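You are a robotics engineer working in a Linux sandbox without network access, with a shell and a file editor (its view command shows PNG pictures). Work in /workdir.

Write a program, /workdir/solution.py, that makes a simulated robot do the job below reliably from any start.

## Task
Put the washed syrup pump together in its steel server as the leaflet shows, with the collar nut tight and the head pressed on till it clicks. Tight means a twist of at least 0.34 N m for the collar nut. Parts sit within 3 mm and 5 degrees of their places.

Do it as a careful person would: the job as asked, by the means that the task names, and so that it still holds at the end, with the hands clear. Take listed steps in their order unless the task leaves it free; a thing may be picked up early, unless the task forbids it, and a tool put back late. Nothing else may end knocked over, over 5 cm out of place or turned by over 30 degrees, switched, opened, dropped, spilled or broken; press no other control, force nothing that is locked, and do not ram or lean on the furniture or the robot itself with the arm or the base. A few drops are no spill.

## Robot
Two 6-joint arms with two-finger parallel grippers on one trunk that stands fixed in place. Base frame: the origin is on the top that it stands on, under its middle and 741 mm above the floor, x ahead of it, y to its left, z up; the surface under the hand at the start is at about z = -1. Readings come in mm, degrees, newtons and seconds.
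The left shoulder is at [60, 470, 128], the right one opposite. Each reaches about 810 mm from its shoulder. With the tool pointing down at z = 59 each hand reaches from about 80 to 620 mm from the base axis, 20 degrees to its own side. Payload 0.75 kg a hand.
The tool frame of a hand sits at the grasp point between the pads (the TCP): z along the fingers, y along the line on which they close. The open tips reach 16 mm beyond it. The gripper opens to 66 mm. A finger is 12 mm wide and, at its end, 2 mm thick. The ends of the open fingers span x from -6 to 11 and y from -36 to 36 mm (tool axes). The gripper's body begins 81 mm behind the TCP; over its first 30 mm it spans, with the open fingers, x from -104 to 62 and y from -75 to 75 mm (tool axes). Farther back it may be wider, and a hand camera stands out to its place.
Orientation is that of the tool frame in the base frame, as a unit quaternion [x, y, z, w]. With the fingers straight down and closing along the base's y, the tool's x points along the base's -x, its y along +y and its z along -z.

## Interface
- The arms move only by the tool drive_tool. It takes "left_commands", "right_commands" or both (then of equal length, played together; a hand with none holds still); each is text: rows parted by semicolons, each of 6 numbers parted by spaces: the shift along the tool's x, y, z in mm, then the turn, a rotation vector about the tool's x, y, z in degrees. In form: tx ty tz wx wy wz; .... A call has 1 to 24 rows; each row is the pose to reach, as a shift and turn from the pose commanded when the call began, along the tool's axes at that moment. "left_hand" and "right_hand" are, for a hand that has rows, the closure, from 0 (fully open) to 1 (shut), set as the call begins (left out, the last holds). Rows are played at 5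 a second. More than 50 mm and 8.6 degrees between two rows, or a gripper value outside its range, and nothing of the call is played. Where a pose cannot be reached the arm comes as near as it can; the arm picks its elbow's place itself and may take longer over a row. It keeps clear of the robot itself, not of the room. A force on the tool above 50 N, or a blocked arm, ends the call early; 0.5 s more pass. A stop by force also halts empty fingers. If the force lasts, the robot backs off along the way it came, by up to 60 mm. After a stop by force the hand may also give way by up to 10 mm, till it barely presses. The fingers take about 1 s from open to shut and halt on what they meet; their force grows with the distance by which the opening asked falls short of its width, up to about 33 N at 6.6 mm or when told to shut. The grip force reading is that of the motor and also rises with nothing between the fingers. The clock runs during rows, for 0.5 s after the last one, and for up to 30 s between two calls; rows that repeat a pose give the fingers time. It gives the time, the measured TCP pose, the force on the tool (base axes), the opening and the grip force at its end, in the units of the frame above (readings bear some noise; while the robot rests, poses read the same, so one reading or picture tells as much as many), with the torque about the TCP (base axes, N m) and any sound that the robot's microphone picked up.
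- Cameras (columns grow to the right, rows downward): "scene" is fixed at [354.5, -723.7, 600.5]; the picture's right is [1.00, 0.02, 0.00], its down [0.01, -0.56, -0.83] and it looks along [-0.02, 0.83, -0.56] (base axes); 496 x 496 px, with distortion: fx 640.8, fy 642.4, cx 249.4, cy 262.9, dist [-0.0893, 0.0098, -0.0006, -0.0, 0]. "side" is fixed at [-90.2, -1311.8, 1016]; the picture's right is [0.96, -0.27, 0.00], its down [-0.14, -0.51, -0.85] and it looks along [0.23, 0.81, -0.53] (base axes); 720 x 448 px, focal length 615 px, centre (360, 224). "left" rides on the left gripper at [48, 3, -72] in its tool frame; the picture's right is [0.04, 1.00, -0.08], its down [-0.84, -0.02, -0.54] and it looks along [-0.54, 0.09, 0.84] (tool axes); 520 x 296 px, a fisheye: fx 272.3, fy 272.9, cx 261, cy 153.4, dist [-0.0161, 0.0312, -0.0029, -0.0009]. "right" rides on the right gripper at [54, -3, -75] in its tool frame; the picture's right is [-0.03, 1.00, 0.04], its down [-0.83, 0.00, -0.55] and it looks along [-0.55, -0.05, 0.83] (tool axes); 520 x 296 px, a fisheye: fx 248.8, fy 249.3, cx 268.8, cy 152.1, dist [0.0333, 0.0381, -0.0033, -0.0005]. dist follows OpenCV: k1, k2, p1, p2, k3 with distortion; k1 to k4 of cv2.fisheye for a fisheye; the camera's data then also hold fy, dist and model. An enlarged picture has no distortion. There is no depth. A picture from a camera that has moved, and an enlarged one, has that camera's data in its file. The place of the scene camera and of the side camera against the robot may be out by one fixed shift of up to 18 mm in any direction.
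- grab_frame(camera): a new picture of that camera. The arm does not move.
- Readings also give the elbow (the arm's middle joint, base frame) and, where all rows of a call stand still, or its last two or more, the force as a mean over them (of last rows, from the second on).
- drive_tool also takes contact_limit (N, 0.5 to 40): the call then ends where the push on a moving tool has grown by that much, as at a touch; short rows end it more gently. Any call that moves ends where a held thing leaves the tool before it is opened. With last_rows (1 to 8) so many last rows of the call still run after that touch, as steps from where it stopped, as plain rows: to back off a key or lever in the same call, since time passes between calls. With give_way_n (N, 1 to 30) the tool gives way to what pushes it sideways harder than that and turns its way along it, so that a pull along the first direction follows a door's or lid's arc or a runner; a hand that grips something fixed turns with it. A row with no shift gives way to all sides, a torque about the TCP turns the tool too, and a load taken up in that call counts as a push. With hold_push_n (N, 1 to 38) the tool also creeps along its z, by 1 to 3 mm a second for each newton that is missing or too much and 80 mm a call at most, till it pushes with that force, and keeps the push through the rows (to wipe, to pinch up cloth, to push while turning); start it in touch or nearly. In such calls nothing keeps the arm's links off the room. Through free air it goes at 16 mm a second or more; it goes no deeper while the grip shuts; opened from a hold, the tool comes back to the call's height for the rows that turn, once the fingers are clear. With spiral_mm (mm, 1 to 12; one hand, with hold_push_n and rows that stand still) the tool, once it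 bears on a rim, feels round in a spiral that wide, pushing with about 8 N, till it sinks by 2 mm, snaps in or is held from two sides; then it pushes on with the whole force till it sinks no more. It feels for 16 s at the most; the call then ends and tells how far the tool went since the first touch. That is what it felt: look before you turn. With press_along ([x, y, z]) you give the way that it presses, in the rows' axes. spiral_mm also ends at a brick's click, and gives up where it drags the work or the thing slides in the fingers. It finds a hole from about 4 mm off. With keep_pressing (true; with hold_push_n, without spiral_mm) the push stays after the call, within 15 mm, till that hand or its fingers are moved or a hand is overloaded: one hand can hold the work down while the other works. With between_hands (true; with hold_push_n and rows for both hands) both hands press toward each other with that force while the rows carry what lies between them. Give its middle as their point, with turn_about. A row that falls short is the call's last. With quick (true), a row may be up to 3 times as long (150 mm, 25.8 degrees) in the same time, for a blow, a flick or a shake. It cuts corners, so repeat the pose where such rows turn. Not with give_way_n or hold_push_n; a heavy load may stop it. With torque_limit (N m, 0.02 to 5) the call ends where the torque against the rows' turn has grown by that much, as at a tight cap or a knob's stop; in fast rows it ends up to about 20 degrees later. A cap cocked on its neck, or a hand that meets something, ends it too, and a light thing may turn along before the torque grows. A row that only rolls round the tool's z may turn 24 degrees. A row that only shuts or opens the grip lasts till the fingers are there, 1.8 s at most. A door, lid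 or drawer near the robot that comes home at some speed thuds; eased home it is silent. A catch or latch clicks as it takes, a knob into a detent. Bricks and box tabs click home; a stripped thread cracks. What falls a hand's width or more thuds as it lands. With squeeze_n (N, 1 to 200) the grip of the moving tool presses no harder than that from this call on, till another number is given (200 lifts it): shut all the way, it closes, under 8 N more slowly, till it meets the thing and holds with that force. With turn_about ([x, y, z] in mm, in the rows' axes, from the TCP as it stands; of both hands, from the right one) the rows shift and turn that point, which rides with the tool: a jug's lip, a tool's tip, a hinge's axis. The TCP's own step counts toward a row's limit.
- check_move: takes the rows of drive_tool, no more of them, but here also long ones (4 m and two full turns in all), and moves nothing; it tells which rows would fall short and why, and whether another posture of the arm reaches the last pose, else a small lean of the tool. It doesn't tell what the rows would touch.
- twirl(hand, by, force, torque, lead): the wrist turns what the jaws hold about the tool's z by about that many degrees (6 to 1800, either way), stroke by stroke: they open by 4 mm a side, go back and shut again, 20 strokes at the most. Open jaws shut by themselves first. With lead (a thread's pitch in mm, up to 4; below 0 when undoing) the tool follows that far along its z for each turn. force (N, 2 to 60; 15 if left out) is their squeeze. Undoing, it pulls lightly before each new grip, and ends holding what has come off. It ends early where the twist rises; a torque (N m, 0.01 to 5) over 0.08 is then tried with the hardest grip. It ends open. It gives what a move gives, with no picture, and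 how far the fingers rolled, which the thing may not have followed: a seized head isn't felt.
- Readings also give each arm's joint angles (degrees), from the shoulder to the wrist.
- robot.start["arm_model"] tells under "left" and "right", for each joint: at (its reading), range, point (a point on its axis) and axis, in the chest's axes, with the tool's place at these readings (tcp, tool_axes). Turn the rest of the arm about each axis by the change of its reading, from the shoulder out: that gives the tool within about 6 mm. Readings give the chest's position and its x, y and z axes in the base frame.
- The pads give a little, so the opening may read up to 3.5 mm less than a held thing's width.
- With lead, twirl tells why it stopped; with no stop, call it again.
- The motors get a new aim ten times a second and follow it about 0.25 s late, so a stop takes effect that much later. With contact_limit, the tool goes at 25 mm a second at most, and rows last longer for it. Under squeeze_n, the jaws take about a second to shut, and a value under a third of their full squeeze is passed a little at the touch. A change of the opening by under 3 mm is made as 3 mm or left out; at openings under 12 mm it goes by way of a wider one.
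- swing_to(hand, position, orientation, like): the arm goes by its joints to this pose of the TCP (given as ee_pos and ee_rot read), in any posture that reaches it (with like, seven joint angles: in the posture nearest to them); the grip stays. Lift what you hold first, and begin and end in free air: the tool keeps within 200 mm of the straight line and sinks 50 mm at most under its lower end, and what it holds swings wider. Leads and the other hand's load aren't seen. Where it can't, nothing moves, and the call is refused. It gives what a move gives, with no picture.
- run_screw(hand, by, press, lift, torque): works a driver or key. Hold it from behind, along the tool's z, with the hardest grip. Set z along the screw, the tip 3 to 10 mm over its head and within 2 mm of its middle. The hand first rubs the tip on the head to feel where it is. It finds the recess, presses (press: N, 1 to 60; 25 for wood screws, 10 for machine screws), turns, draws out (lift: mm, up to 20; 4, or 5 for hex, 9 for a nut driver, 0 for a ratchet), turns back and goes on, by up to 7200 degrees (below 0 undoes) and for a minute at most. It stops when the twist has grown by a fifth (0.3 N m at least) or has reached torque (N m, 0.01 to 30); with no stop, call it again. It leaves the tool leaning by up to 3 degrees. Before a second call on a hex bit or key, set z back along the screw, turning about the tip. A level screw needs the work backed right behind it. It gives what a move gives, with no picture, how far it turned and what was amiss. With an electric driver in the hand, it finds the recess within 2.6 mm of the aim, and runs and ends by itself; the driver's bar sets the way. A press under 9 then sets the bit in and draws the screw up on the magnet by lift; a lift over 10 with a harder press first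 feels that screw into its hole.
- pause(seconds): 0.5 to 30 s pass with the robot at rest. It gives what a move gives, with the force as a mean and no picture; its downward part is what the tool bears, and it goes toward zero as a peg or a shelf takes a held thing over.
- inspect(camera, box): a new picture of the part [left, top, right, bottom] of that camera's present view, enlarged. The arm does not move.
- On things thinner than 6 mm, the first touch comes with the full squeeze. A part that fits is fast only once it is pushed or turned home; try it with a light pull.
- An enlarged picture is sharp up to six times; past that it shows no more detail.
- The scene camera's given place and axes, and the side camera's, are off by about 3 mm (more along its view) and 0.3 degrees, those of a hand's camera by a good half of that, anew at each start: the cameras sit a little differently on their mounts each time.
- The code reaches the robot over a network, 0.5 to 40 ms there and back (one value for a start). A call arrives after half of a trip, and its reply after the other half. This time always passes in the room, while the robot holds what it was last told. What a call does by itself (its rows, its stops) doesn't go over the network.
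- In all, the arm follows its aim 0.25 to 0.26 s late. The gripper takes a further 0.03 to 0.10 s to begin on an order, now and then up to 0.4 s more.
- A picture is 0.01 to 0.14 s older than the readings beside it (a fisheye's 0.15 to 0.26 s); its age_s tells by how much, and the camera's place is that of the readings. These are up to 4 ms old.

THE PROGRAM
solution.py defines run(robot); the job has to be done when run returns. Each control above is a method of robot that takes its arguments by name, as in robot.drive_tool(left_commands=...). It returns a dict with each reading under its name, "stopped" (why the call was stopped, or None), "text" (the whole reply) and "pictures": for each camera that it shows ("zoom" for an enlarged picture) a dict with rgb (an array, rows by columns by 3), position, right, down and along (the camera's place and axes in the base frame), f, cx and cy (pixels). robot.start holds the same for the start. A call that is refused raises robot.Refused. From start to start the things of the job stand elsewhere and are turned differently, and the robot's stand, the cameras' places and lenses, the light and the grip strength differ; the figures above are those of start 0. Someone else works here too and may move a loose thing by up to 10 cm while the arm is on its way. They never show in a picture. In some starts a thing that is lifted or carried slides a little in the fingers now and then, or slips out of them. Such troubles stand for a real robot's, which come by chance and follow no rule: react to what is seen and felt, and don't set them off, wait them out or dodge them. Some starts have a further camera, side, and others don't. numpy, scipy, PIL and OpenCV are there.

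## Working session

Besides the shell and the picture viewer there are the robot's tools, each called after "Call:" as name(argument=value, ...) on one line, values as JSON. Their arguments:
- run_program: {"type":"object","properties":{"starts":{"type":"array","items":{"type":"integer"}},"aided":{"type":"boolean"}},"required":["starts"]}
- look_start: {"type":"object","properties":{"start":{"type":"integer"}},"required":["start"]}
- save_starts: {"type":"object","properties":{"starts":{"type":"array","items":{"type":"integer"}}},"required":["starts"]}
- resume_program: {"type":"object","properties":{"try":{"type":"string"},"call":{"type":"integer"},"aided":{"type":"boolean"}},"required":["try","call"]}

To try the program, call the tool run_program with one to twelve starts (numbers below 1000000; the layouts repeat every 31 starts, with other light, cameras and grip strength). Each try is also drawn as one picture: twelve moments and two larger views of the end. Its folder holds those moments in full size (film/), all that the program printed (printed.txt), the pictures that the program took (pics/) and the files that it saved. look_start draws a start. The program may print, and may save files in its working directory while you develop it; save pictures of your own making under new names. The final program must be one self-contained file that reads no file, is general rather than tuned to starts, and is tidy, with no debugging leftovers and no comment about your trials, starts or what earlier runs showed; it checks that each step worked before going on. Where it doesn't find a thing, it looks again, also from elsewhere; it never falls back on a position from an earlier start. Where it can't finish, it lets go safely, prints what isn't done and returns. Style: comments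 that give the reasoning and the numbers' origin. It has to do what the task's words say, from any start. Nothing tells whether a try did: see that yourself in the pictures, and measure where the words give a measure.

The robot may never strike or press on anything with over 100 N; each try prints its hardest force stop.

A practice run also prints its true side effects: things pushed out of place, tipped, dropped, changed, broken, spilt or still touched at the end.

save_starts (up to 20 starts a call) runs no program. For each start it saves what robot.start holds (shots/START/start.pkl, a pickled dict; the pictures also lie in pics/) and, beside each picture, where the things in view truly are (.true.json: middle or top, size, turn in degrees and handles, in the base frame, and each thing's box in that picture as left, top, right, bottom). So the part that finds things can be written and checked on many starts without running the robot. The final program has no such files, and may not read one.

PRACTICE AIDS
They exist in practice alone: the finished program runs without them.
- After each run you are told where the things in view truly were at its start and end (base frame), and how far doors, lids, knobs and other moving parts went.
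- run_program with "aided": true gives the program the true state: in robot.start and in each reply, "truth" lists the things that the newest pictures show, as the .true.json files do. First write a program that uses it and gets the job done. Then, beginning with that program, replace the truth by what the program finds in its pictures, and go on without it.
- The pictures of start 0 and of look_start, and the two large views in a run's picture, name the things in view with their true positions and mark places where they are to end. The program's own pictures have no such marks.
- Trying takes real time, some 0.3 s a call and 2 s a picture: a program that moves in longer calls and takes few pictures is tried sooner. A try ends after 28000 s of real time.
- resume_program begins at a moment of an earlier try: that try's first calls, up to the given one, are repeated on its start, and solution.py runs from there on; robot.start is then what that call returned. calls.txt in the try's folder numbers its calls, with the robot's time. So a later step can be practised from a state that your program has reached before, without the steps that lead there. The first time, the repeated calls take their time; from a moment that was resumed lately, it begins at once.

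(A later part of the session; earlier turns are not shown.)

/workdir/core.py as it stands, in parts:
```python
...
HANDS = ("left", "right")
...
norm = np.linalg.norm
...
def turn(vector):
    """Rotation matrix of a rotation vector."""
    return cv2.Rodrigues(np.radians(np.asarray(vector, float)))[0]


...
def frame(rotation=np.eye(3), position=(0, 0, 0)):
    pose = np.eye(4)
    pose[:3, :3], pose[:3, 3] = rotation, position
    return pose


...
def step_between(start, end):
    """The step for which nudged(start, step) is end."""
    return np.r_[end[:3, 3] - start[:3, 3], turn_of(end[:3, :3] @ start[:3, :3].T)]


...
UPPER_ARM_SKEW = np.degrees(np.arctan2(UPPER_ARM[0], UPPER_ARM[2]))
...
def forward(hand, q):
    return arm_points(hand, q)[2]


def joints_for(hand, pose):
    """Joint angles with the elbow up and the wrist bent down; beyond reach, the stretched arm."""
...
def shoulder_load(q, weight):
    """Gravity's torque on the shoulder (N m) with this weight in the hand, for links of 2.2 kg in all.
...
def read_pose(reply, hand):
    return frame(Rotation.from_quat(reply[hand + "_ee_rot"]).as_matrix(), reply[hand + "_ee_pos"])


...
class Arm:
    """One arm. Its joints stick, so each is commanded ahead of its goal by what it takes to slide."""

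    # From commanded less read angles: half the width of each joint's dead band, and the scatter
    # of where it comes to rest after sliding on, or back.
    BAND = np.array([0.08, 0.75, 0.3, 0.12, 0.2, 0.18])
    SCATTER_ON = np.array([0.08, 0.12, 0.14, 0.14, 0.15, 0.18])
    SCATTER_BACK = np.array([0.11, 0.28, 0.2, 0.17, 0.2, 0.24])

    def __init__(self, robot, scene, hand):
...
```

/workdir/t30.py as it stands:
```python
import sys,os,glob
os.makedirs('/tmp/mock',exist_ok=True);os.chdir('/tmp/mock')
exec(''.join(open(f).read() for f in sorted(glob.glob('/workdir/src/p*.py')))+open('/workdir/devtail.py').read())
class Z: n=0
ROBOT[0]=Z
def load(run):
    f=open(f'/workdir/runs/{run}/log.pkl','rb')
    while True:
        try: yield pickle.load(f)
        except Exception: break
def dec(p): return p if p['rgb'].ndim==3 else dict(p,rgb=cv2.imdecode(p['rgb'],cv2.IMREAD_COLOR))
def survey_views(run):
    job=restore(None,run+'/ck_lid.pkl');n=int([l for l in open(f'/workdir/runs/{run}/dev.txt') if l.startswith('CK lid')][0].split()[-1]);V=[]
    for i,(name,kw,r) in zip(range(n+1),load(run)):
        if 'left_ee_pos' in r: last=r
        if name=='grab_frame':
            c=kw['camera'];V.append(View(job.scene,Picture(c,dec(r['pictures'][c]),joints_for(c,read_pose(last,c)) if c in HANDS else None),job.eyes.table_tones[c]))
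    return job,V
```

Call:
run_program(starts=[99,65,101,105,78,72], aided=true)

```text
start 99: the program ran to its end; ended at 1003 s after 724 calls; force stops 0; side effects: none; picture: runs/042_start99/film.png
truly, at the start (base frame, mm): syrup server middle [416.0, -204.0, 43.0], turned -78.0 degrees; server lid middle [285.0, 200.0, 9.0], turned -1.0 degrees; pump cylinder middle [439.0, -37.0, 44.0], turned -106.0 degrees; valve ball middle [284.0, -303.0, 1.0], turned -89.0 degrees; pump spring middle [456.0, 229.0, 16.0], turned 146.0 degrees; pump plunger middle [226.0, 48.0, 45.0], turned 72.0 degrees; portion ring middle [224.0, -265.0, 1.0], turned -176.0 degrees; valve ball middle [501.0, -94.0, 1.0], turned 75.0 degrees; collar nut middle [391.0, -353.0, 5.0], turned -83.0 degrees; pump head middle [324.0, 63.0, 9.0], turned -164.0 degrees; letter tile middle [419.0, 458.0, 2.0], turned -54.0 degrees; letter tile middle [324.0, 466.0, 2.0], turned -77.0 degrees; letter tile middle [357.0, 396.0, 2.0], turned 28.0 degrees; scrap tray middle [298.0, -401.0, 5.0], turned -62.0 degrees; letter tile middle [442.0, 356.0, 2.0], turned -82.0 degrees; leaflet middle [554.0, -539.0, 128.0], turned -90.0 degrees
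truly, at the end (base frame, mm): syrup server middle [417.0, -204.0, 43.0], turned -81.0 degrees; server lid middle [417.0, -204.0, 98.0], turned -81.0 degrees; pump cylinder middle [417.0, -203.0, 72.0], turned -121.0 degrees; pump spring middle [417.0, -203.0, 56.0], turned 41.0 degrees; pump plunger middle [417.0, -204.0, 128.0], turned 34.0 degrees; portion ring middle [417.0, -204.0, 132.0], turned 171.0 degrees; valve ball middle [417.0, -204.0, 170.0], turned 12.0 degrees; collar nut middle [417.0, -204.0, 114.0], turned 58.0 degrees; pump head middle [413.0, -180.0, 179.0], turned -171.0 degrees; letter tile middle [324.0, 466.0, 2.0], turned -77.0 degrees; letter tile middle [210.0, 465.0, 2.0], turned -129.0 degrees; letter tile middle [253.0, 419.0, 2.0], turned -35.0 degrees; letter board middle [352.0, 703.0, 2.0], turned -89.0 degrees; scrap tray middle [298.0, -401.0, 5.0], turned -62.0 degrees; letter tile middle [419.0, 458.0, 2.0], turned -54.0 degrees; leaflet middle [554.0, -539.0, 128.0], turned -90.0 degrees
DONE calls 719 cpu 138 z 87.9 off [-0.02  0.44] tilt 1.4 yaw 0.2

start 65: the program ran to its end; ended at 1370 s after 984 calls; force stops 0; side effects: pump rest was pushed out of place; picture: runs/042_start65/film.png
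truly, at the start (base frame, mm): syrup server middle [407.0, -51.0, 44.0], turned -80.0 degrees; server lid middle [373.0, 96.0, 10.0], turned -76.0 degrees; pump cylinder middle [353.0, -237.0, 45.0], turned -154.0 degrees; valve ball middle [539.0, -107.0, 1.0], turned 84.0 degrees; pump spring middle [445.0, 238.0, 16.0], turned 17.0 degrees; pump plunger middle [235.0, -153.0, 46.0], turned 123.0 degrees; portion ring middle [422.0, -210.0, 1.0], turned -88.0 degrees; valve ball middle [290.0, -244.0, 1.0], turned 97.0 degrees; collar nut middle [175.0, -18.0, 6.0], turned 17.0 degrees; pump head middle [115.0, -205.0, 9.0], turned -51.0 degrees; ball rest middle [290.0, -85.0, -2.0], turned 110.0 degrees; letter tile middle [322.0, 276.0, 2.0], turned -111.0 degrees; scrap tray middle [302.0, -449.0, 6.0], turned -112.0 degrees; letter tile middle [210.0, 273.0, 2.0], turned -109.0 degrees; letter tile middle [424.0, 310.0, 2.0], turned 53.0 degrees; letter tile middle [373.0, 364.0, 2.0], turned -109.0 degrees
truly, at the end (base frame, mm): syrup server middle [409.0, -50.0, 44.0], turned 167.0 degrees; server lid middle [408.0, -50.0, 101.0], turned 167.0 degrees; pump cylinder middle [408.0, -50.0, 74.0], turned -170.0 degrees; valve ball middle [408.0, -50.0, 174.0], turned 37.0 degrees; pump spring middle [408.0, -51.0, 57.0], turned 170.0 degrees; pump plunger middle [408.0, -50.0, 131.0], turned 16.0 degrees; portion ring middle [408.0, -50.0, 136.0], turned -73.0 degrees; valve ball middle [408.0, -50.0, 35.0], turned -15.0 degrees; collar nut middle [408.0, -50.0, 117.0], turned -23.0 degrees; pump head middle [402.0, -74.0, 184.0], turned -13.0 degrees; scrap tray middle [302.0, -449.0, 6.0], turned -112.0 degrees; letter board middle [383.0, 673.0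, 3.0], turned -103.0 degrees; letter tile middle [295.0, 424.0, 2.0], turned -77.0 degrees; letter tile middle [410.0, 421.0, 2.0], turned -66.0 degrees; letter tile middle [209.0, 368.0, 2.0], turned -20.0 degrees; letter tile middle [373.0, 364.0, 2.0], turned -109.0 degrees
#128 cylinder TROUBLE dropped
#335 None TROUBLE the spring is not where it was
#418 plunger TROUBLE dropped
DONE calls 979 cpu 213 z 89.4 off [-0.22  0.5 ] tilt 0.6 yaw 0.3

start 101: the program ran to its end; ended at 1653 s after 1162 calls; force stops 0; side effects: none; picture: runs/042_start101/film.png
truly, at the start (base frame, mm): syrup server middle [377.0, -50.0, 42.0], turned -91.0 degrees; server lid middle [237.0, 138.0, 10.0], turned -176.0 degrees; pump cylinder middle [438.0, -226.0, 43.0], turned -163.0 degrees; valve ball middle [189.0, -69.0, 1.0], turned -82.0 degrees; pump spring middle [395.0, 242.0, 16.0], turned 56.0 degrees; pump plunger middle [430.0, 154.0, 44.0], turned -102.0 degrees; portion ring middle [464.0, -28.0, 2.0], turned 40.0 degrees; valve ball middle [92.0, -66.0, 1.0], turned 68.0 degrees; collar nut middle [365.0, -234.0, 6.0], turned -129.0 degrees; pump head middle [107.0, 6.0, 9.0], turned -99.0 degrees; ball rest middle [258.0, -62.0, -1.0], turned -62.0 degrees; letter tile middle [269.0, 293.0, 2.0], turned -93.0 degrees; letter tile middle [290.0, 355.0, 2.0], turned -80.0 degrees; scrap tray middle [216.0, -372.0, 7.0], turned -117.0 degrees; letter tile middle [412.0, 372.0, 2.0], turned 0.0 degrees; letter tile middle [214.0, 369.0, 2.0], turned 33.0 degrees
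truly, at the end (base frame, mm): syrup server middle [367.0, 29.0, 42.0], turned -93.0 degrees; server lid middle [366.0, 29.0, 96.0], turned 177.0 degrees; pump spring middle [366.0, 28.0, 55.0], turned 13.0 degrees; pump plunger middle [366.0, 29.0, 124.0], turned 73.0 degrees; portion ring middle [367.0, 29.0, 129.0], turned -17.0 degrees; collar nut middle [366.0, 29.0, 112.0], turned 34.0 degrees; pump head middle [343.0, 30.0, 174.0], turned -92.0 degrees; letter tile middle [210.0, 552.0, 2.0], turned -35.0 degrees; leaflet middle [496.0, -517.0, 119.0], turned -55.0 degrees; letter tile middle [342.0, 496.0, 2.0], turned -44.0 degrees; letter tile middle [316.0, 423.0, 2.0], turned -91.0 degrees; letter tile middle [433.0, 491.0, 2.0], turned -60.0 degrees; letter tile middle [214.0, 369.0, 2.0], turned 33.0 degrees; letter tile middle [290.0, 355.0, 2.0], turned -80.0 degrees; scrap tray middle [216.0, -372.0, 7.0], turned -117.0 degrees; letter board middle [403.0, 752.0, 3.0], turned -89.0 degrees
#188 cylinder TROUBLE dropped
#242 None TROUBLE the cylinder is not where it was
#444 plunger TROUBLE dropped
#968 ring TROUBLE the ring has shifted
#1128 None TROUBLE the head does not sit right
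DONE calls 1157 cpu 267 z 86.9 off [0.87 0.17] tilt 0.8 yaw 0.7

start 105: the program ran to its end; ended at 1156 s after 836 calls; force stops 0; side effects: none; picture: runs/042_start105/film.png
truly, at the start (base frame, mm): syrup server middle [388.0, -160.0, 49.0], turned -4.0 degrees; server lid middle [421.0, 48.0, 15.0], turned -175.0 degrees; pump cylinder middle [523.0, -96.0, 50.0], turned 153.0 degrees; valve ball middle [447.0, -50.0, 6.0], turned 109.0 degrees; pump spring middle [293.0, 60.0, 21.0], turned -145.0 degrees; pump plunger middle [461.0, -470.0, 51.0], turned -23.0 degrees; portion ring middle [426.0, -334.0, 7.0], turned -178.0 degrees; valve ball middle [239.0, 80.0, 6.0], turned 177.0 degrees; collar nut middle [355.0, -282.0, 11.0], turned -109.0 degrees; pump head middle [253.0, -262.0, 15.0], turned -135.0 degrees; letter tile middle [357.0, 185.0, 7.0], turned -55.0 degrees; ball rest middle [278.0, -163.0, 4.0], turned -85.0 degrees; letter tile middle [205.0, 194.0, 7.0], turned -114.0 degrees; letter tile middle [302.0, 241.0, 7.0], turned -54.0 degrees; scrap tray middle [335.0, -530.0, 11.0], turned -95.0 degrees; letter tile middle [194.0, 267.0, 7.0], turned 53.0 degrees
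truly, at the end (base frame, mm): syrup server middle [388.0, -160.0, 49.0], turned -4.0 degrees; server lid middle [388.0, -160.0, 105.0], turned 176.0 degrees; pump cylinder middle [388.0, -159.0, 79.0], turned 177.0 degrees; valve ball middle [388.0, -159.0, 177.0], turned -161.0 degrees; pump spring middle [386.0, -160.0, 62.0], turned -171.0 degrees; pump plunger middle [388.0, -159.0, 135.0], turned 14.0 degrees; portion ring middle [388.0, -159.0, 139.0], turned -152.0 degrees; valve ball middle [388.0, -159.0, 40.0], turned -151.0 degrees; collar nut middle [388.0, -160.0, 121.0], turned 134.0 degrees; pump head middle [363.0, -158.0, 186.0], turned -93.0 degrees; scrap tray middle [335.0, -530.0, 11.0], turned -95.0 degrees; letter board middle [341.0, 589.0, 8.0], turned -101.0 degrees; letter tile middle [326.0, 381.0, 7.0], turned -103.0 degrees; letter tile middle [175.0, 381.0, 7.0], turned -107.0 degrees; letter tile middle [482.0, 387.0, 7.0], turned -33.0 degrees; leaflet middle [643.0, -629.0, 139.0], turned -84.0 degrees
#127 cylinder TROUBLE dropped
#244 inlet ball TROUBLE the inlet ball has shifted
#331 plunger TROUBLE dropped
DONE calls 831 cpu 163 z 88.1 off [ 0.43 -0.33] tilt 0.8 yaw 0.2

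start 78: the program ran to its end; ended at 499 s after 357 calls; force stops 0; side effects: none; picture: runs/042_start78/film.png
truly, at the start (base frame, mm): syrup server middle [393.0, 36.0, 45.0], turned 13.0 degrees; server lid middle [320.0, 348.0, 12.0], turned 25.0 degrees; pump cylinder middle [210.0, 317.0, 46.0], turned 134.0 degrees; valve ball middle [348.0, 195.0, 3.0], turned 153.0 degrees; pump spring middle [308.0, 191.0, 18.0], turned 129.0 degrees; pump plunger middle [480.0, 174.0, 47.0], turned 109.0 degrees; portion ring middle [148.0, 94.0, 4.0], turned -136.0 degrees; valve ball middle [538.0, 325.0, 3.0], turned -118.0 degrees; collar nut middle [304.0, -53.0, 8.0], turned 29.0 degrees; pump head middle [468.0, -123.0, 12.0], turned 80.0 degrees; leaflet middle [575.0, -388.0, 120.0], turned -124.0 degrees; scrap tray middle [271.0, -264.0, 7.0], turned -92.0 degrees; letter tile middle [377.0, 494.0, 4.0], turned 50.0 degrees; letter tile middle [221.0, 430.0, 4.0], turned -52.0 degrees; letter tile middle [289.0, 491.0, 4.0], turned -101.0 degrees; letter tile middle [461.0, 557.0, 4.0], turned -78.0 degrees
truly, at the end (base frame, mm): syrup server middle [393.0, 36.0, 45.0], turned 13.0 degrees; server lid middle [393.0, 35.0, 100.0], turned 13.0 degrees; pump cylinder middle [392.0, 35.0, 74.0], turned 23.0 degrees; pump spring middle [393.0, 34.0, 58.0], turned 132.0 degrees; pump plunger middle [503.0, 55.0, 9.0], turned -96.0 degrees; portion ring middle [148.0, 94.0, 4.0], turned -136.0 degrees; valve ball middle [538.0, 325.0, 3.0], turned -118.0 degrees; collar nut middle [304.0, -53.0, 8.0], turned 29.0 degrees; pump head middle [468.0, -123.0, 12.0], turned 80.0 degrees; letter tile middle [281.0, 564.0, 4.0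], turned -70.0 degrees; letter tile middle [324.0, 626.0, 4.0], turned -91.0 degrees; letter tile middle [289.0, 491.0, 4.0], turned -101.0 degrees; letter tile middle [219.0, 625.0, 4.0], turned -89.0 degrees; letter tile middle [184.0, 520.0, 4.0], turned 51.0 degrees; letter tile middle [377.0, 494.0, 4.0], turned 50.0 degrees; letter tile middle [221.0, 430.0, 4.0], turned -52.0 degrees
#120 cylinder TROUBLE dropped
#343 plunger TROUBLE dropped
Not done: plunger, nut, ring, outlet ball, head (no hand can bring the plunger to the server).

start 72: the program ran to its end; ended at 1260 s after 903 calls; force stops 0; side effects: none; picture: runs/042_start72/film.png
truly, at the start (base frame, mm): syrup server middle [389.0, -122.0, 48.0], turned 111.0 degrees; server lid middle [299.0, 75.0, 14.0], turned 7.0 degrees; pump cylinder middle [463.0, -6.0, 49.0], turned -97.0 degrees; valve ball middle [504.0, -53.0, 6.0], turned -90.0 degrees; pump spring middle [518.0, 106.0, 21.0], turned -102.0 degrees; pump plunger middle [235.0, -181.0, 50.0], turned 107.0 degrees; portion ring middle [454.0, -345.0, 6.0], turned -2.0 degrees; valve ball middle [494.0, 71.0, 6.0], turned -45.0 degrees; collar nut middle [423.0, -241.0, 11.0], turned -9.0 degrees; pump head middle [249.0, -286.0, 14.0], turned -12.0 degrees; letter board middle [292.0, 645.0, 8.0], turned -73.0 degrees; letter tile middle [428.0, 447.0, 6.0], turned -112.0 degrees; scrap tray middle [298.0, -407.0, 10.0], turned -143.0 degrees; letter tile middle [344.0, 418.0, 6.0], turned -62.0 degrees; ball rest middle [268.0, -87.0, 3.0], turned -83.0 degrees; letter tile middle [375.0, 348.0, 6.0], turned -4.0 degrees
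truly, at the end (base frame, mm): syrup server middle [389.0, -122.0, 48.0], turned 111.0 degrees; server lid middle [390.0, -121.0, 104.0], turned 21.0 degrees; pump cylinder middle [389.0, -121.0, 78.0], turned -57.0 degrees; valve ball middle [389.0, -121.0, 176.0], turned 177.0 degrees; pump spring middle [389.0, -120.0, 61.0], turned -120.0 degrees; pump plunger middle [389.0, -121.0, 134.0], turned -177.0 degrees; portion ring middle [389.0, -121.0, 139.0], turned 103.0 degrees; valve ball middle [389.0, -121.0, 40.0], turned -168.0 degrees; collar nut middle [390.0, -121.0, 121.0], turned 149.0 degrees; pump head middle [366.0, -131.0, 185.0], turned -68.0 degrees; letter board middle [292.0, 645.0, 8.0], turned -73.0 degrees; leaflet middle [539.0, -573.0, 125.0], turned -80.0 degrees; letter tile middle [344.0, 418.0, 6.0], turned -62.0 degrees; letter tile middle [181.0, 406.0, 6.0], turned -77.0 degrees; scrap tray middle [298.0, -407.0, 10.0], turned -143.0 degrees; letter tile middle [428.0, 447.0, 6.0], turned -112.0 degrees
#137 cylinder TROUBLE dropped
#288 inlet ball TROUBLE the inlet ball has shifted
#385 plunger TROUBLE dropped
DONE calls 898 cpu 191 z 88.1 off [0.03 0.21] tilt 1.3 yaw 0.8
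```

```bash
cd /workdir && cp -r src src_v6; for a in "105 inlet" "72 inlet" "101 ring" "101 None.the.head"; do set -- $a; echo == $1; grep -B9 -A3 "TROUBLE $2" runs/042_start$1/dev.txt | cut -c1-150; done; cat > t43.py <<'E'
exec(open('/workdir/t30.py').read())
run,k=sys.argv[1:3];last=None
for i,(n,kw,r) in enumerate(load(run)):
    for t in r.get('truth',[]):
        if t['name']==k:
            v=np.r_[t['centre'],t['yaw']]
            if last is None or norm(v-last)>2: print(i,v);last=v
E
python3 t43.py 042_start65 "ball rest"
```

```text
== 105
#235 fetch inlet ball  
  #239 r inl:95/61/0.4
  #240 r cyl:70/130/0.4 ser:100/40/0.6
  #241 r cyl:93/152/1.4 lid:67/52/1.8 inl:95/61/0.3
#241 check_mouth inlet ball off [19.32 -2.23 28.5 ] tilt 0.2 lean 4.8 mid [ 2.26 -0.05 11.85] 
  #244 r cyl:95/110/1.0 lid:53/59/0.6 inl:95/61/0.1
#244 check_mouth inlet ball off [ 7.69 -0.03 15.02] tilt 1.1 lean 4.8 mid [ 2.23 -0.05 11.89] 
#244 enter raised Trouble('the inlet ball has shifted')
#244 seat raised Trouble('the inlet ball has shifted')
TROUBLE inlet ball the inlet ball has shifted
#247 fetch inlet ball  
  #250 r inl:98/61/0.2
  #251 r cyl:68/154/0.2 lid:80/45/2.8 ser:100/41/1.0
== 72
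#279 fetch inlet ball  
  #283 r inl:89/56/0.5
  #284 r cyl:76/100/0.8 ser:100/42/1.4
  #285 r cyl:81/149/1.1 inl:75/56/0.4
#285 check_mouth inlet ball off [  3.21 -19.08  35.06] tilt 0.6 lean 32.1 mid [ 3.43 -0.02 14.94] 
  #288 r cyl:86/133/0.9 inl:71/56/0.2
#288 check_mouth inlet ball off [17.02 -2.26 19.82] tilt 1.0 lean 32.0 mid [ 3.4  -0.01 15.03] 
#288 enter raised Trouble('the inlet ball has shifted')
#288 seat raised Trouble('the inlet ball has shifted')
TROUBLE inlet ball the inlet ball has shifted
#291 fetch inlet ball  
  #294 r inl:98/55/0.4
  #295 r cyl:77/108/0.5 ser:100/43/0.4
== 101
#959 fetch ring  
  #963 r rin:99/101/0.5
  #964 r rin:91/101/1.0 plu:78/55/1.7
  #965 r rin:98/101/0.6 plu:75/57/1.9
#965 check_mouth ring off [4.79 0.05 2.93] tilt 2.2 lean 25.6 mid [ 4.28  0.09 12.91] 
  #968 r rin:99/101/0.5 plu:87/23/1.3
#968 check_mouth ring off [-12.08  -0.74   0.58] tilt 1.3 lean 25.5 mid [ 4.23  0.09 12.84] 
#968 enter raised Trouble('the ring has shifted')
#968 seat raised Trouble('the ring has shifted')
TROUBLE ring the ring has shifted
#971 fetch ring  
  #974 r rin:92/101/3.5
  #975 r rin:90/101/1.2 plu:77/73/1.6
== 101
#1119 heard snap stopped 
#1119 press firm False miss [ 0.29  0.42  4.39 -0.39 -0.14  0.14] F [0.5, -1.4, 18.7] 
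  #1121 l hea:88/154/0.4 nut:84/67/1.4 ser:89/55/5.8! rin:45/55/2.8
  #1122 l hea:89/150/0.8 nut:75/67/1.2 rin:89/55/1.5 ser:96/52/4.9
#1126 seat head  
  #1127 l hea:91/161/5.5! ser:92/77/2.0 nut:73/78/0.9 rin:60/73/1.8
  #1128 l hea:95/162/1.9 nut:91/74/1.3 rin:78/60/0.9 ser:88/67/1.2
#1128 measure head True z 87.2 off [0.77 0.48] tilt 0.7 yaw 3.2 
#1128 check_seat head z 87.2 off [0.77 0.48] tilt 0.7 yaw 3.2 seated False TRUE [([344.0, 29.0, 174.0], -90.0, 0, [160.0, 188.0])] 
TROUBLE None the head does not sit right
#1132 direct head ('left', -25, 10, 0) 
  #1138 l hea:96/161/2.3 nut:87/77/0.9 ser:98/66/3.8 rin:78/46/0.3
  #1140 l hea:93/166/1.6 nut:92/72/1.0 ser:100/68/3.1 rin:78/49/0.5
0 [290. -85.  -2. 110.]
417 [249. -97.   7.  81.]
455 [241. -96.  -2.  81.]
```

```bash
cd /workdir && cat > t44.py <<'E'
"""command less reading per call"""
exec(open('/workdir/t30.py').read())
def calls(run):
    cmd={}
    for i,(n,kw,r) in enumerate(load(run)):
        if n=='start':
            for h in HANDS:
                q=joints_for(h,read_pose(r,h));cmd[h]=forward(h,q+np.array([0,-0.75-np.sin(np.radians(q[1]+UPPER_ARM_SKEW)),-0.4,0,0,0]))
        if n=='drive_tool' and 'refused' not in r:
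            h='left' if 'left_commands' in kw else 'right'
            rows=np.array([x.split() for x in kw[h+'_commands'].split(';')],float)
            Q=[joints_for(h,cmd[h])]+[joints_for(h,cmd[h]@frame(turn(x[3:]),x[:3])) for x in rows]
            cmd[h]=read_pose(r,h) if r['stopped'] else cmd[h]@frame(turn(rows[-1][3:]),rows[-1][:3])
            yield i,h,np.array(Q),joints_for(h,read_pose(r,h)),r
if __name__=='__main__':
  run,a,b=sys.argv[1],int(sys.argv[2]),int(sys.argv[3])
  for i,h,Q,q,r in calls(run):
    if a<=i<=b: print(i,h[0],len(Q)-1,'q',q[1:3].round(1),'lead',(Q[-1]-q),'load %.1f'%shoulder_load(q,0.5),np.round(r[h+'_ee_pos']),np.round(r[h+'_force']))
E
python3 t44.py 042_start101 955 969; echo; python3 t44.py 042_start72 274 289; echo; python3 t44.py 042_start105 231 245
```

```text
955 r 4 q [59.8 36.2] lead [-0.05 -1.64  4.36  0.1  -2.91 -0.1 ] load 9.5 [469. -32.  21.] [-9. -7. -0.]
956 r 4 q [59.8 36.1] lead [ 0.09 -1.68  4.44 -0.17 -3.04  0.4 ] load 9.5 [467. -32.  18.] [-6. -4. -0.]
957 r 5 q [59.9 36. ] lead [ 0.01 -1.76  4.52  0.05 -2.9   0.22] load 9.5 [468. -32.  17.] [4. 4. 4.]
958 r 6 q [60.1 31. ] lead [-0.05 -4.42  4.86 -0.21 -2.75 -0.01] load 9.5 [468. -30.  42.] [-0. -2. -3.]
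960 r 14 q [40.4 30.1] lead [ 0.07 -4.66  5.6  -0.41 -3.2  -0.14] load 8.3 [423. -83. 239.] [-2. -0. -3.]
961 r 12 q [32.6 44.2] lead [ 0.42 -1.93  1.34 -0.77 -1.11  2.01] load 8.2 [370.  31. 236.] [6. 9. 4.]
962 r 5 q [32.3 52.5] lead [ 0.45 -0.12  0.49 -0.47 -0.7   2.1 ] load 8.2 [370.  29. 193.] [1. 3. 1.]
966 r 4 q [27.3 60.2] lead [ 0.32 -1.25  0.39 -0.68 -0.64  2.21] load 7.8 [363.  15. 198.] [5. 8. 2.]
967 r 5 q [27.2 61.5] lead [ 0.58  1.76 -0.28 -0.7  -0.82  2.28] load 7.8 [362.  14. 191.] [-2. -6.  4.]
969 r 2 q [26.3 63.2] lead [ 0.36  0.46  0.82 -0.62 -0.31  1.92] load 7.8 [360.  11. 190.] [4. 7. 9.]

274 r 4 q [56.8 42.3] lead [ -0.33   4.29 -10.61   0.78   5.17  -1.25] load 9.8 [494.  65.  29.] [-0.  0.  1.]
275 r 4 q [56.9 42.4] lead [ -0.35   4.43 -10.75   0.78   5.43  -1.31] load 9.8 [492.  64.  25.] [-2. -1.  1.]
276 r 4 q [57.1 42.4] lead [ -0.31   4.34 -10.78   0.45   5.29  -0.62] load 9.8 [492.  64.  22.] [-4. -5.  0.]
277 r 5 q [57.2 42.2] lead [ -0.33   4.24 -10.56   0.57   5.06  -1.28] load 9.8 [492.  64.  22.] [-2. -4.  2.]
278 r 6 q [55.3 40.5] lead [ -0.28   1.72 -11.     0.3    4.86  -1.01] load 9.8 [488.  61.  48.] [ 1.  1. -3.]
280 r 2 q [53.1 40. ] lead [ -0.33   3.06 -13.33   0.78   6.11  -1.24] load 9.7 [485.  58.  72.] [ 0.  1. -3.]
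281 r 20 q [ 3.8 99.7] lead [-0.15 -0.18 -3.16 -0.03  0.54 -0.05] load 5.6 [ 406. -140.  185.] [4. 4. 1.]
282 r 4 q [  3.2 100. ] lead [ 0.12 -0.34 -2.61  0.04  0.01  0.06] load 5.5 [ 402. -138.  189.] [4. 3. 0.]
286 r 6 q [ 5.7 99. ] lead [ 0.09  1.55 -2.69 -0.2   0.35  0.56] load 5.8 [ 396. -114.  178.] [-0. -1.  2.]
287 r 6 q [  5.3 100.7] lead [-0.3  -0.38 -2.69  0.28  0.5  -0.31] load 5.7 [ 399. -118.  173.] [5. 4. 1.]
289 r 2 q [ 5.6 96.3] lead [-0.04  1.3  -3.16  0.13  0.42 -0.31] load 5.9 [ 408. -109.  198.] [-3. -3. -2.]

231 r 4 q [54.2 42.9] lead [-0.62  2.63 -7.58 -0.23  4.05 -1.31] load 9.2 [250.  67.  18.] [ 0. -1.  2.]
232 r 4 q [54.1 43. ] lead [-0.61  2.73 -7.76 -0.22  4.15 -1.02] load 9.2 [250.  66.  18.] [-1. -3.  3.]
233 r 5 q [54.1 43.2] lead [-0.69  2.76 -7.87 -0.07  4.17 -0.89] load 9.2 [250.  66.  18.] [-0. -1.  4.]
234 r 6 q [51.5 41.9] lead [ -0.65   1.72 -10.32  -0.17   5.11  -0.9 ] load 9.1 [248.  62.  51.] [-0. -1. -2.]
236 r 4 q [46.6 35.7] lead [ -0.49   2.92 -11.22  -0.4    5.32  -0.73] load 8.8 [245.  48. 131.] [-1. -4. -2.]
237 r 10 q [21.5 71. ] lead [-0.13  0.1  -4.07  0.08  1.48 -0.22] load 7.0 [ 408. -157.  173.] [5. 5. 1.]
238 r 4 q [20.8 71.5] lead [ 0.12 -0.11 -3.71  0.15  1.28  0.46] load 6.9 [ 406. -156.  175.] [7. 5. 2.]
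242 r 5 q [17.7 77.5] lead [ 0.08  0.03 -3.78  0.16  1.26  0.17] load 6.6 [ 396. -163.  169.] [5. 4. 1.]
243 r 5 q [17.8 78.8] lead [ 0.04 -0.18 -3.21  0.05  0.89 -0.32] load 6.6 [ 396. -162.  161.] [4. 4. 2.]
245 r 2 q [17.7 77.6] lead [-0.12  1.29 -4.39 -0.09  1.46  0.06] load 6.7 [ 398. -160.  169.] [-4. -3. -2.]
```

```bash
cd /workdir && cat > t45.py <<'E'
__name__='x';exec(open('/workdir/t44.py').read())
for run in sys.argv[1:]:
    S={h:[] for h in HANDS};notes=[]
    for i,h,Q,q,r in calls(run):
        nom=forward(h,q+np.array([0,-0.75-np.sin(np.radians(q[1]+UPPER_ARM_SKEW)),-0.4,0,0,0]))
        S[h].append((i,*step_between(nom,forward(h,Q[-1]))))
        t=r['text'].split('\n')[0]
        if not t.startswith('t:') and ('short' in t or 'reach' in t or 'commanded' in t): notes.append((i,t[:230]))
    for h in HANDS:
        A=np.array(S[h]);print(run[-3:],h[0],*[f"{int(a[0,0])}:{np.median(a[:,1:],0).round().astype(int).tolist()}".replace(' ','') for a in np.array_split(A,min(6,len(A)//25+1))])
    for n in notes[:3]: print('   ',n)
E
python3 t45.py 042_start72 042_start105 042_start101 041_start105 041_start102 037_start63
```

```text
t72 l 1:[-1,-1,0,0,0,0] 168:[-1,0,-4,0,0,0] 321:[1,-2,-7,1,0,0] 352:[-1,0,-10,1,0,0] 780:[-2,0,-7,1,0,0]
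t72 r 3:[3,2,-3,0,0,0] 232:[9,7,-5,0,0,0] 408:[8,7,-3,0,0,0] 520:[8,8,1,0,0,0] 630:[9,7,3,0,0,0] 739:[9,7,-4,0,0,0]
105 l 1:[0,1,0,-1,0,0]
105 r 4:[1,1,-2,0,0,0] 179:[8,6,-5,-1,0,0] 314:[8,6,-4,0,1,0] 458:[8,6,1,0,0,0] 582:[6,5,-6,-1,1,-1] 705:[0,-1,-11,-1,1,-1]
101 l 1:[1,1,0,0,0,0] 128:[0,2,2,-1,0,0] 304:[-1,1,5,0,0,0] 396:[-1,1,-5,0,0,0] 523:[-2,1,-5,1,0,0] 1069:[-1,0,-6,0,0,0]
101 r 4:[0,0,0,0,0,0] 612:[-1,0,-4,0,0,0] 703:[-1,0,-5,0,0,0] 786:[0,1,-2,0,0,0] 870:[-1,-1,-11,-1,1,-1] 956:[-1,1,-19,-2,1,-1]
105 l 1:[0,1,-1,0,0,0]
105 r 4:[0,0,-5,0,0,0] 147:[0,-1,-6,-1,0,0] 260:[-1,-1,-2,0,0,0] 368:[-1,-1,4,0,0,0] 457:[-1,-1,-10,-1,1,-1] 558:[1,0,-15,-1,2,-1]
102 l 1:[0,0,-1,0,0,0] 356:[-1,0,-8,0,0,0]
102 r 4:[1,1,0,0,0,0] 163:[0,0,-5,-1,0,0] 295:[-1,-1,-3,0,0,0] 458:[0,-1,-3,0,0,0] 582:[0,-1,2,0,0,0] 692:[-1,-1,-11,-1,1,-1]
t63 l 1:[0,0,-1,0,0,0] 187:[0,2,6,-1,0,0] 287:[0,1,-7,0,0,0] 481:[0,1,-3,0,0,0] 582:[-1,1,-2,0,0,0] 741:[-1,1,4,0,0,0]
t63 r 3:[-1,-1,-1,0,0,0] 326:[-1,1,-6,0,0,0] 356:[0,2,-6,0,0,0] 387:[0,1,-6,0,0,0] 653:[-1,1,10,1,0,0] 687:[-1,1,-9,-1,0,0]
```

```bash
cd /workdir && ls && wc -l src/*.py && diff -rq src src_v6; df -h /workdir | tail -1
```

```text
__pycache__
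build.py
core.py
devtail.py
dv.py
e1.py
e10.py
e11.py
e12.py
e13.py
e14.py
e15.py
e2.py
e3.py
e4.py
e5.py
e6.py
e7.py
e8.py
e9.py
ed.py
full.py
geo.pkl
geo0.py
lib0.py
m.png
m0.png
m10.png
m2.png
m3.png
mock.py
mon.sh
mon.txt
mont.py
old_devtail.py
old_p7.py
pics
plot.py
poses.pkl
replay.py
rp.py
runs
sh.py
shots
solution.py
src
src_v1
src_v2
src_v3
src_v4
src_v5
src_v6
start0
t1.py
t10.py
t11.py
t12.py
t13.py
t14.py
t15.py
t16.py
t17.py
t18.py
t19.py
t2.py
t20.py
t21.py
t22.py
t23.py
t24.py
t25.py
t26.py
t27.py
t28.py
t29.py
t3.py
t30.py
t31.py
t32.py
t33.py
t34.py
t35.py
t36.py
t37.py
t38.py
t39.py
t4.py
t40.py
t41.py
t42.py
t43.py
t44.py
t45.py
t5.py
t6.py
t7.py
t8.py
t9.py
tt.py
tune.py
   312 src/p1_base.py
   240 src/p2_shapes.py
   338 src/p3_filter.py
   177 src/p4_arms.py
   450 src/p5_plan.py
   330 src/p6_find.py
   648 src/p7_job.py
  2495 total
/dev/vda        252G   11G   72G  13% /
```

```bash
cd /workdir && cat src/p4_arms.py
```

```text
# ---------------------------------------------------------------------------------------------
# Driving the soft arms
# ---------------------------------------------------------------------------------------------

def between(start, end, shift, angle):
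    """Even poses on the straight way from start (left out) to end, with steps no larger than these."""
    step = step_between(start, end)
    count = max(1, int(np.ceil(max(norm(step[:3]) / shift, norm(step[3:]) / angle))))
    return [nudged(start, step * k / count) for k in range(1, count + 1)]


class Arm:
    """One arm. Its joints stick, so each is commanded ahead of its goal by what it takes to slide."""

    # From commanded less read angles: half the width of each joint's dead band, and the scatter
    # of where it comes to rest after sliding on, or back.
    BAND = np.array([0.08, 0.75, 0.3, 0.12, 0.2, 0.18])
    SCATTER_ON = np.array([0.08, 0.12, 0.14, 0.14, 0.15, 0.18])
    SCATTER_BACK = np.array([0.11, 0.28, 0.2, 0.17, 0.2, 0.24])

    def __init__(self, robot, scene, hand):
        self.robot, self.scene, self.hand = robot, scene, hand
        self.bias, self.way = np.zeros((2, 6)), np.zeros(6)
        self.reply, self.heard = robot.start, []
        self.command = forward(hand, self.q + self.lead(self.q, self.way))

    @property
    def q(self):
        return self.scene.q[self.hand]

    @property
    def pose(self):
        return self.scene.tool(self.hand)

    @property
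    def opening(self):
        return self.scene.opening[self.hand]

    @property
    def yaw(self):
        return yaw_of(self.pose)

    @property
    def push(self):
        """The downward push of the tool. Friction adds about 3 N to it on the way down."""
        return self.reply[self.hand + "_force"][2]

    @property
    def twist(self):
        """The torque against a clockwise turn, seen from above."""
        return self.reply[self.hand + "_moment"][2]

    def lead(self, q, way):
        """Command less reading of joints that slide that way. Shoulder and elbow also sag."""
        load = np.sin(np.radians(q[1] + UPPER_ARM_SKEW))
        return (self.bias[0] + np.array([0, -0.75 - load, -0.4, 0, 0, 0])
                + way * (self.bias[1] + self.BAND + np.array([0, 0.4 * load, 0, 0, 0, 0])))

    def note(self, reply):
        self.reply = reply
        self.heard.append(str(reply.get("heard")))
        for hand in HANDS:
            self.scene.opening[hand] = reply[hand + "_opening"]
            self.scene.moved(hand, joints_for(hand, read_pose(reply, hand)))

    def play(self, commands, **options):
        """Drive through these commanded poses. Tells why it was stopped, if it was."""
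        commands = [row for pair in itertools.pairwise([self.command, *commands]) for row in between(*pair, 48, 8.2)]
        for first in range(0, len(commands), 24):   # a call takes 24 rows, each up to 50 mm and 8.6 degrees
            back = inverse(self.command)
            rows = [np.r_[(back @ pose)[:3, 3], turn_of(back @ pose)] for pose in commands[first:first + 24]]
            text = "; ".join(" ".join(f"{value:.3f}" for value in row) for row in rows)
            self.note(self.robot.drive_tool(**{self.hand + "_commands": text}, **options))
            self.command = commands[first + len(rows) - 1]
            if self.reply["stopped"]:
                # The reading then counts as the command, and the robot keeps up the sag's lead itself.
                self.command = forward(self.hand, self.q)
                self.bias[0] -= self.lead(self.q, 0)
                break
        return self.reply["stopped"]

    def paced(self, path):
        """More rows where the shoulder lifts a long lever. If it lagged behind the elbow, the tool would dive."""
        weight = weight_of(self.scene.held_by(self.hand))
        for last, q in itertools.pairwise([self.q, *path]):
            most = max(0.8, 2 * (10.4 - shoulder_load(last, weight)))
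            yield from np.linspace(last, q, int(max(0, last[1] - q[1]) / most) + 2)[1:]

    def follow(self, path, free=True, rest=3, **options):
        """Go through these joint readings, one a row. In free air, learn the friction from it.

        Some rows of rest follow, since the arm trails by 0.25 s and a picture is as old again.
        """
        way, lead = self.way, joints_for(self.hand, self.command) - self.q
        commands, last, driven = [], self.q, np.zeros(6, bool)
        for q in self.paced(path):
            slides = abs(q - last) > 0.02
            way = np.where(slides, np.sign(q - last), way)
            lead = np.where(slides, self.lead(q, way), lead)
            last, driven = np.where(slides, q, last), driven | slides
            commands.append(forward(self.hand, last + lead))
        stopped = self.play(commands + commands[-1:] * rest, **options)
        # In free air, friction makes the readings show up to 15 N and 0.3 N m.
        felt = max(norm(self.reply[self.hand + "_force"]) / 15, norm(self.reply[self.hand + "_moment"]) / 0.35)
        if free and (stopped or felt > 1.5):
            raise Bump(stopped or f"the {self.hand} hand met something")
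        if free and felt < 1:
            miss = driven * np.clip(last - self.q, -1.5, 1.5)
            widen = 0.15 * miss * way * (way * self.way < 0)
            self.bias = self.bias + [0.55 * miss - widen * way, widen]
        self.way = way
        return stopped

    def glide(self, goal, step=35, **options):
        """Move the tool straight to a true pose."""
        return self.follow([self.scene.joints_at(self.hand, pose) for pose in between(self.pose, goal, step, 7)],
                           **options)

    def grip(self, opening, force=200):
        """Open or shut the fingers. They take a second, and up to 0.5 s to begin."""
        closure = float(np.clip(1 - opening / FULL_OPENING, 0, 1))
        self.play([self.command] * 5, squeeze_n=force, **{self.hand + "_hand": closure})

    def press(self, goal, force, until=lambda: False):
        """Feel down to the goal in small steps. Tells whether that force stopped it on the way."""
        whole, firm = step_between(goal, self.pose), 0
        for _ in range(70):
            lack, left = force - self.push, self.pose[2, 3] - goal[2, 3]
            # Friction can fake a light push in one reading, but not one near the robot's 50 N stop.
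            firm = 2 if self.push > 39 else firm + 1 if lack < 0 else 0
            if firm == 2 or left < 0.7 or until():
                break
            # The soft arm veers and tips under load, so half of that is taken back each time.
            # It also yields to side forces, or it would wind up against a bore that guides it.
            step = 0.5 * step_between(self.pose, nudged(goal, whole * min(1, left / whole[2])))
            step[:2] += 0.1 * np.array(self.reply[self.hand + "_force"][:2])
            step[2] = -np.clip(min(lack / 2, left), 1, 5 if left > 20 else 3.5)
            if self.play([nudged(self.command, step)] * 2):
                raise Trouble(self.reply["stopped"])
        return firm == 2

    def relax(self):
        """Stay in place, without pressing."""
        self.play([forward(self.hand, self.q + self.lead(self.q, 0))] * 2)
        self.way = np.zeros(6)

    def best_step(self, goal, point, slack):
        """Joint readings that bring a point of the tool nearest to where it is at the goal.

        Slack holds the errors in shift and turn that weigh the same. A joint that moves adds its
        scatter and one that rests adds none, so only those move that are worth it.
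        """
        at = frame(position=point)
        now = self.pose @ at
        error = step_between(now, goal @ at) / slack
        rates = np.array([step_between(now, self.scene.tool(self.hand, self.q + 0.01 * one) @ at)
                          for one in np.eye(6)]).T / 0.01 / np.c_[slack]
        steps = []
        for moving in list(itertools.product((False, True), repeat=6))[1:]:
            step = np.linalg.lstsq(rates * moving, error, rcond=None)[0] * moving
            scatter = moving * np.where(step * self.way < 0, self.SCATTER_BACK, self.SCATTER_ON)
            steps.append((norm(rates @ step - error) ** 2 + 0.5 * norm(rates * scatter) ** 2, step))
        return self.q + min(steps, key=lambda pair: pair[0])[1]

    def miss(self, goal, point):
        at = frame(position=point)
        return step_between(goal @ at, self.pose @ at)

    def settle(self, goal, point, slack, tries=8):
        """Inch to the goal until the point is within the slack. Tells whether it got there."""
        for _ in range(tries):
            if norm(self.miss(goal, point) / slack) < 1:
                return True
            self.follow([self.best_step(goal, point, slack)])
        return norm(self.miss(goal, point) / slack) < 1
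```

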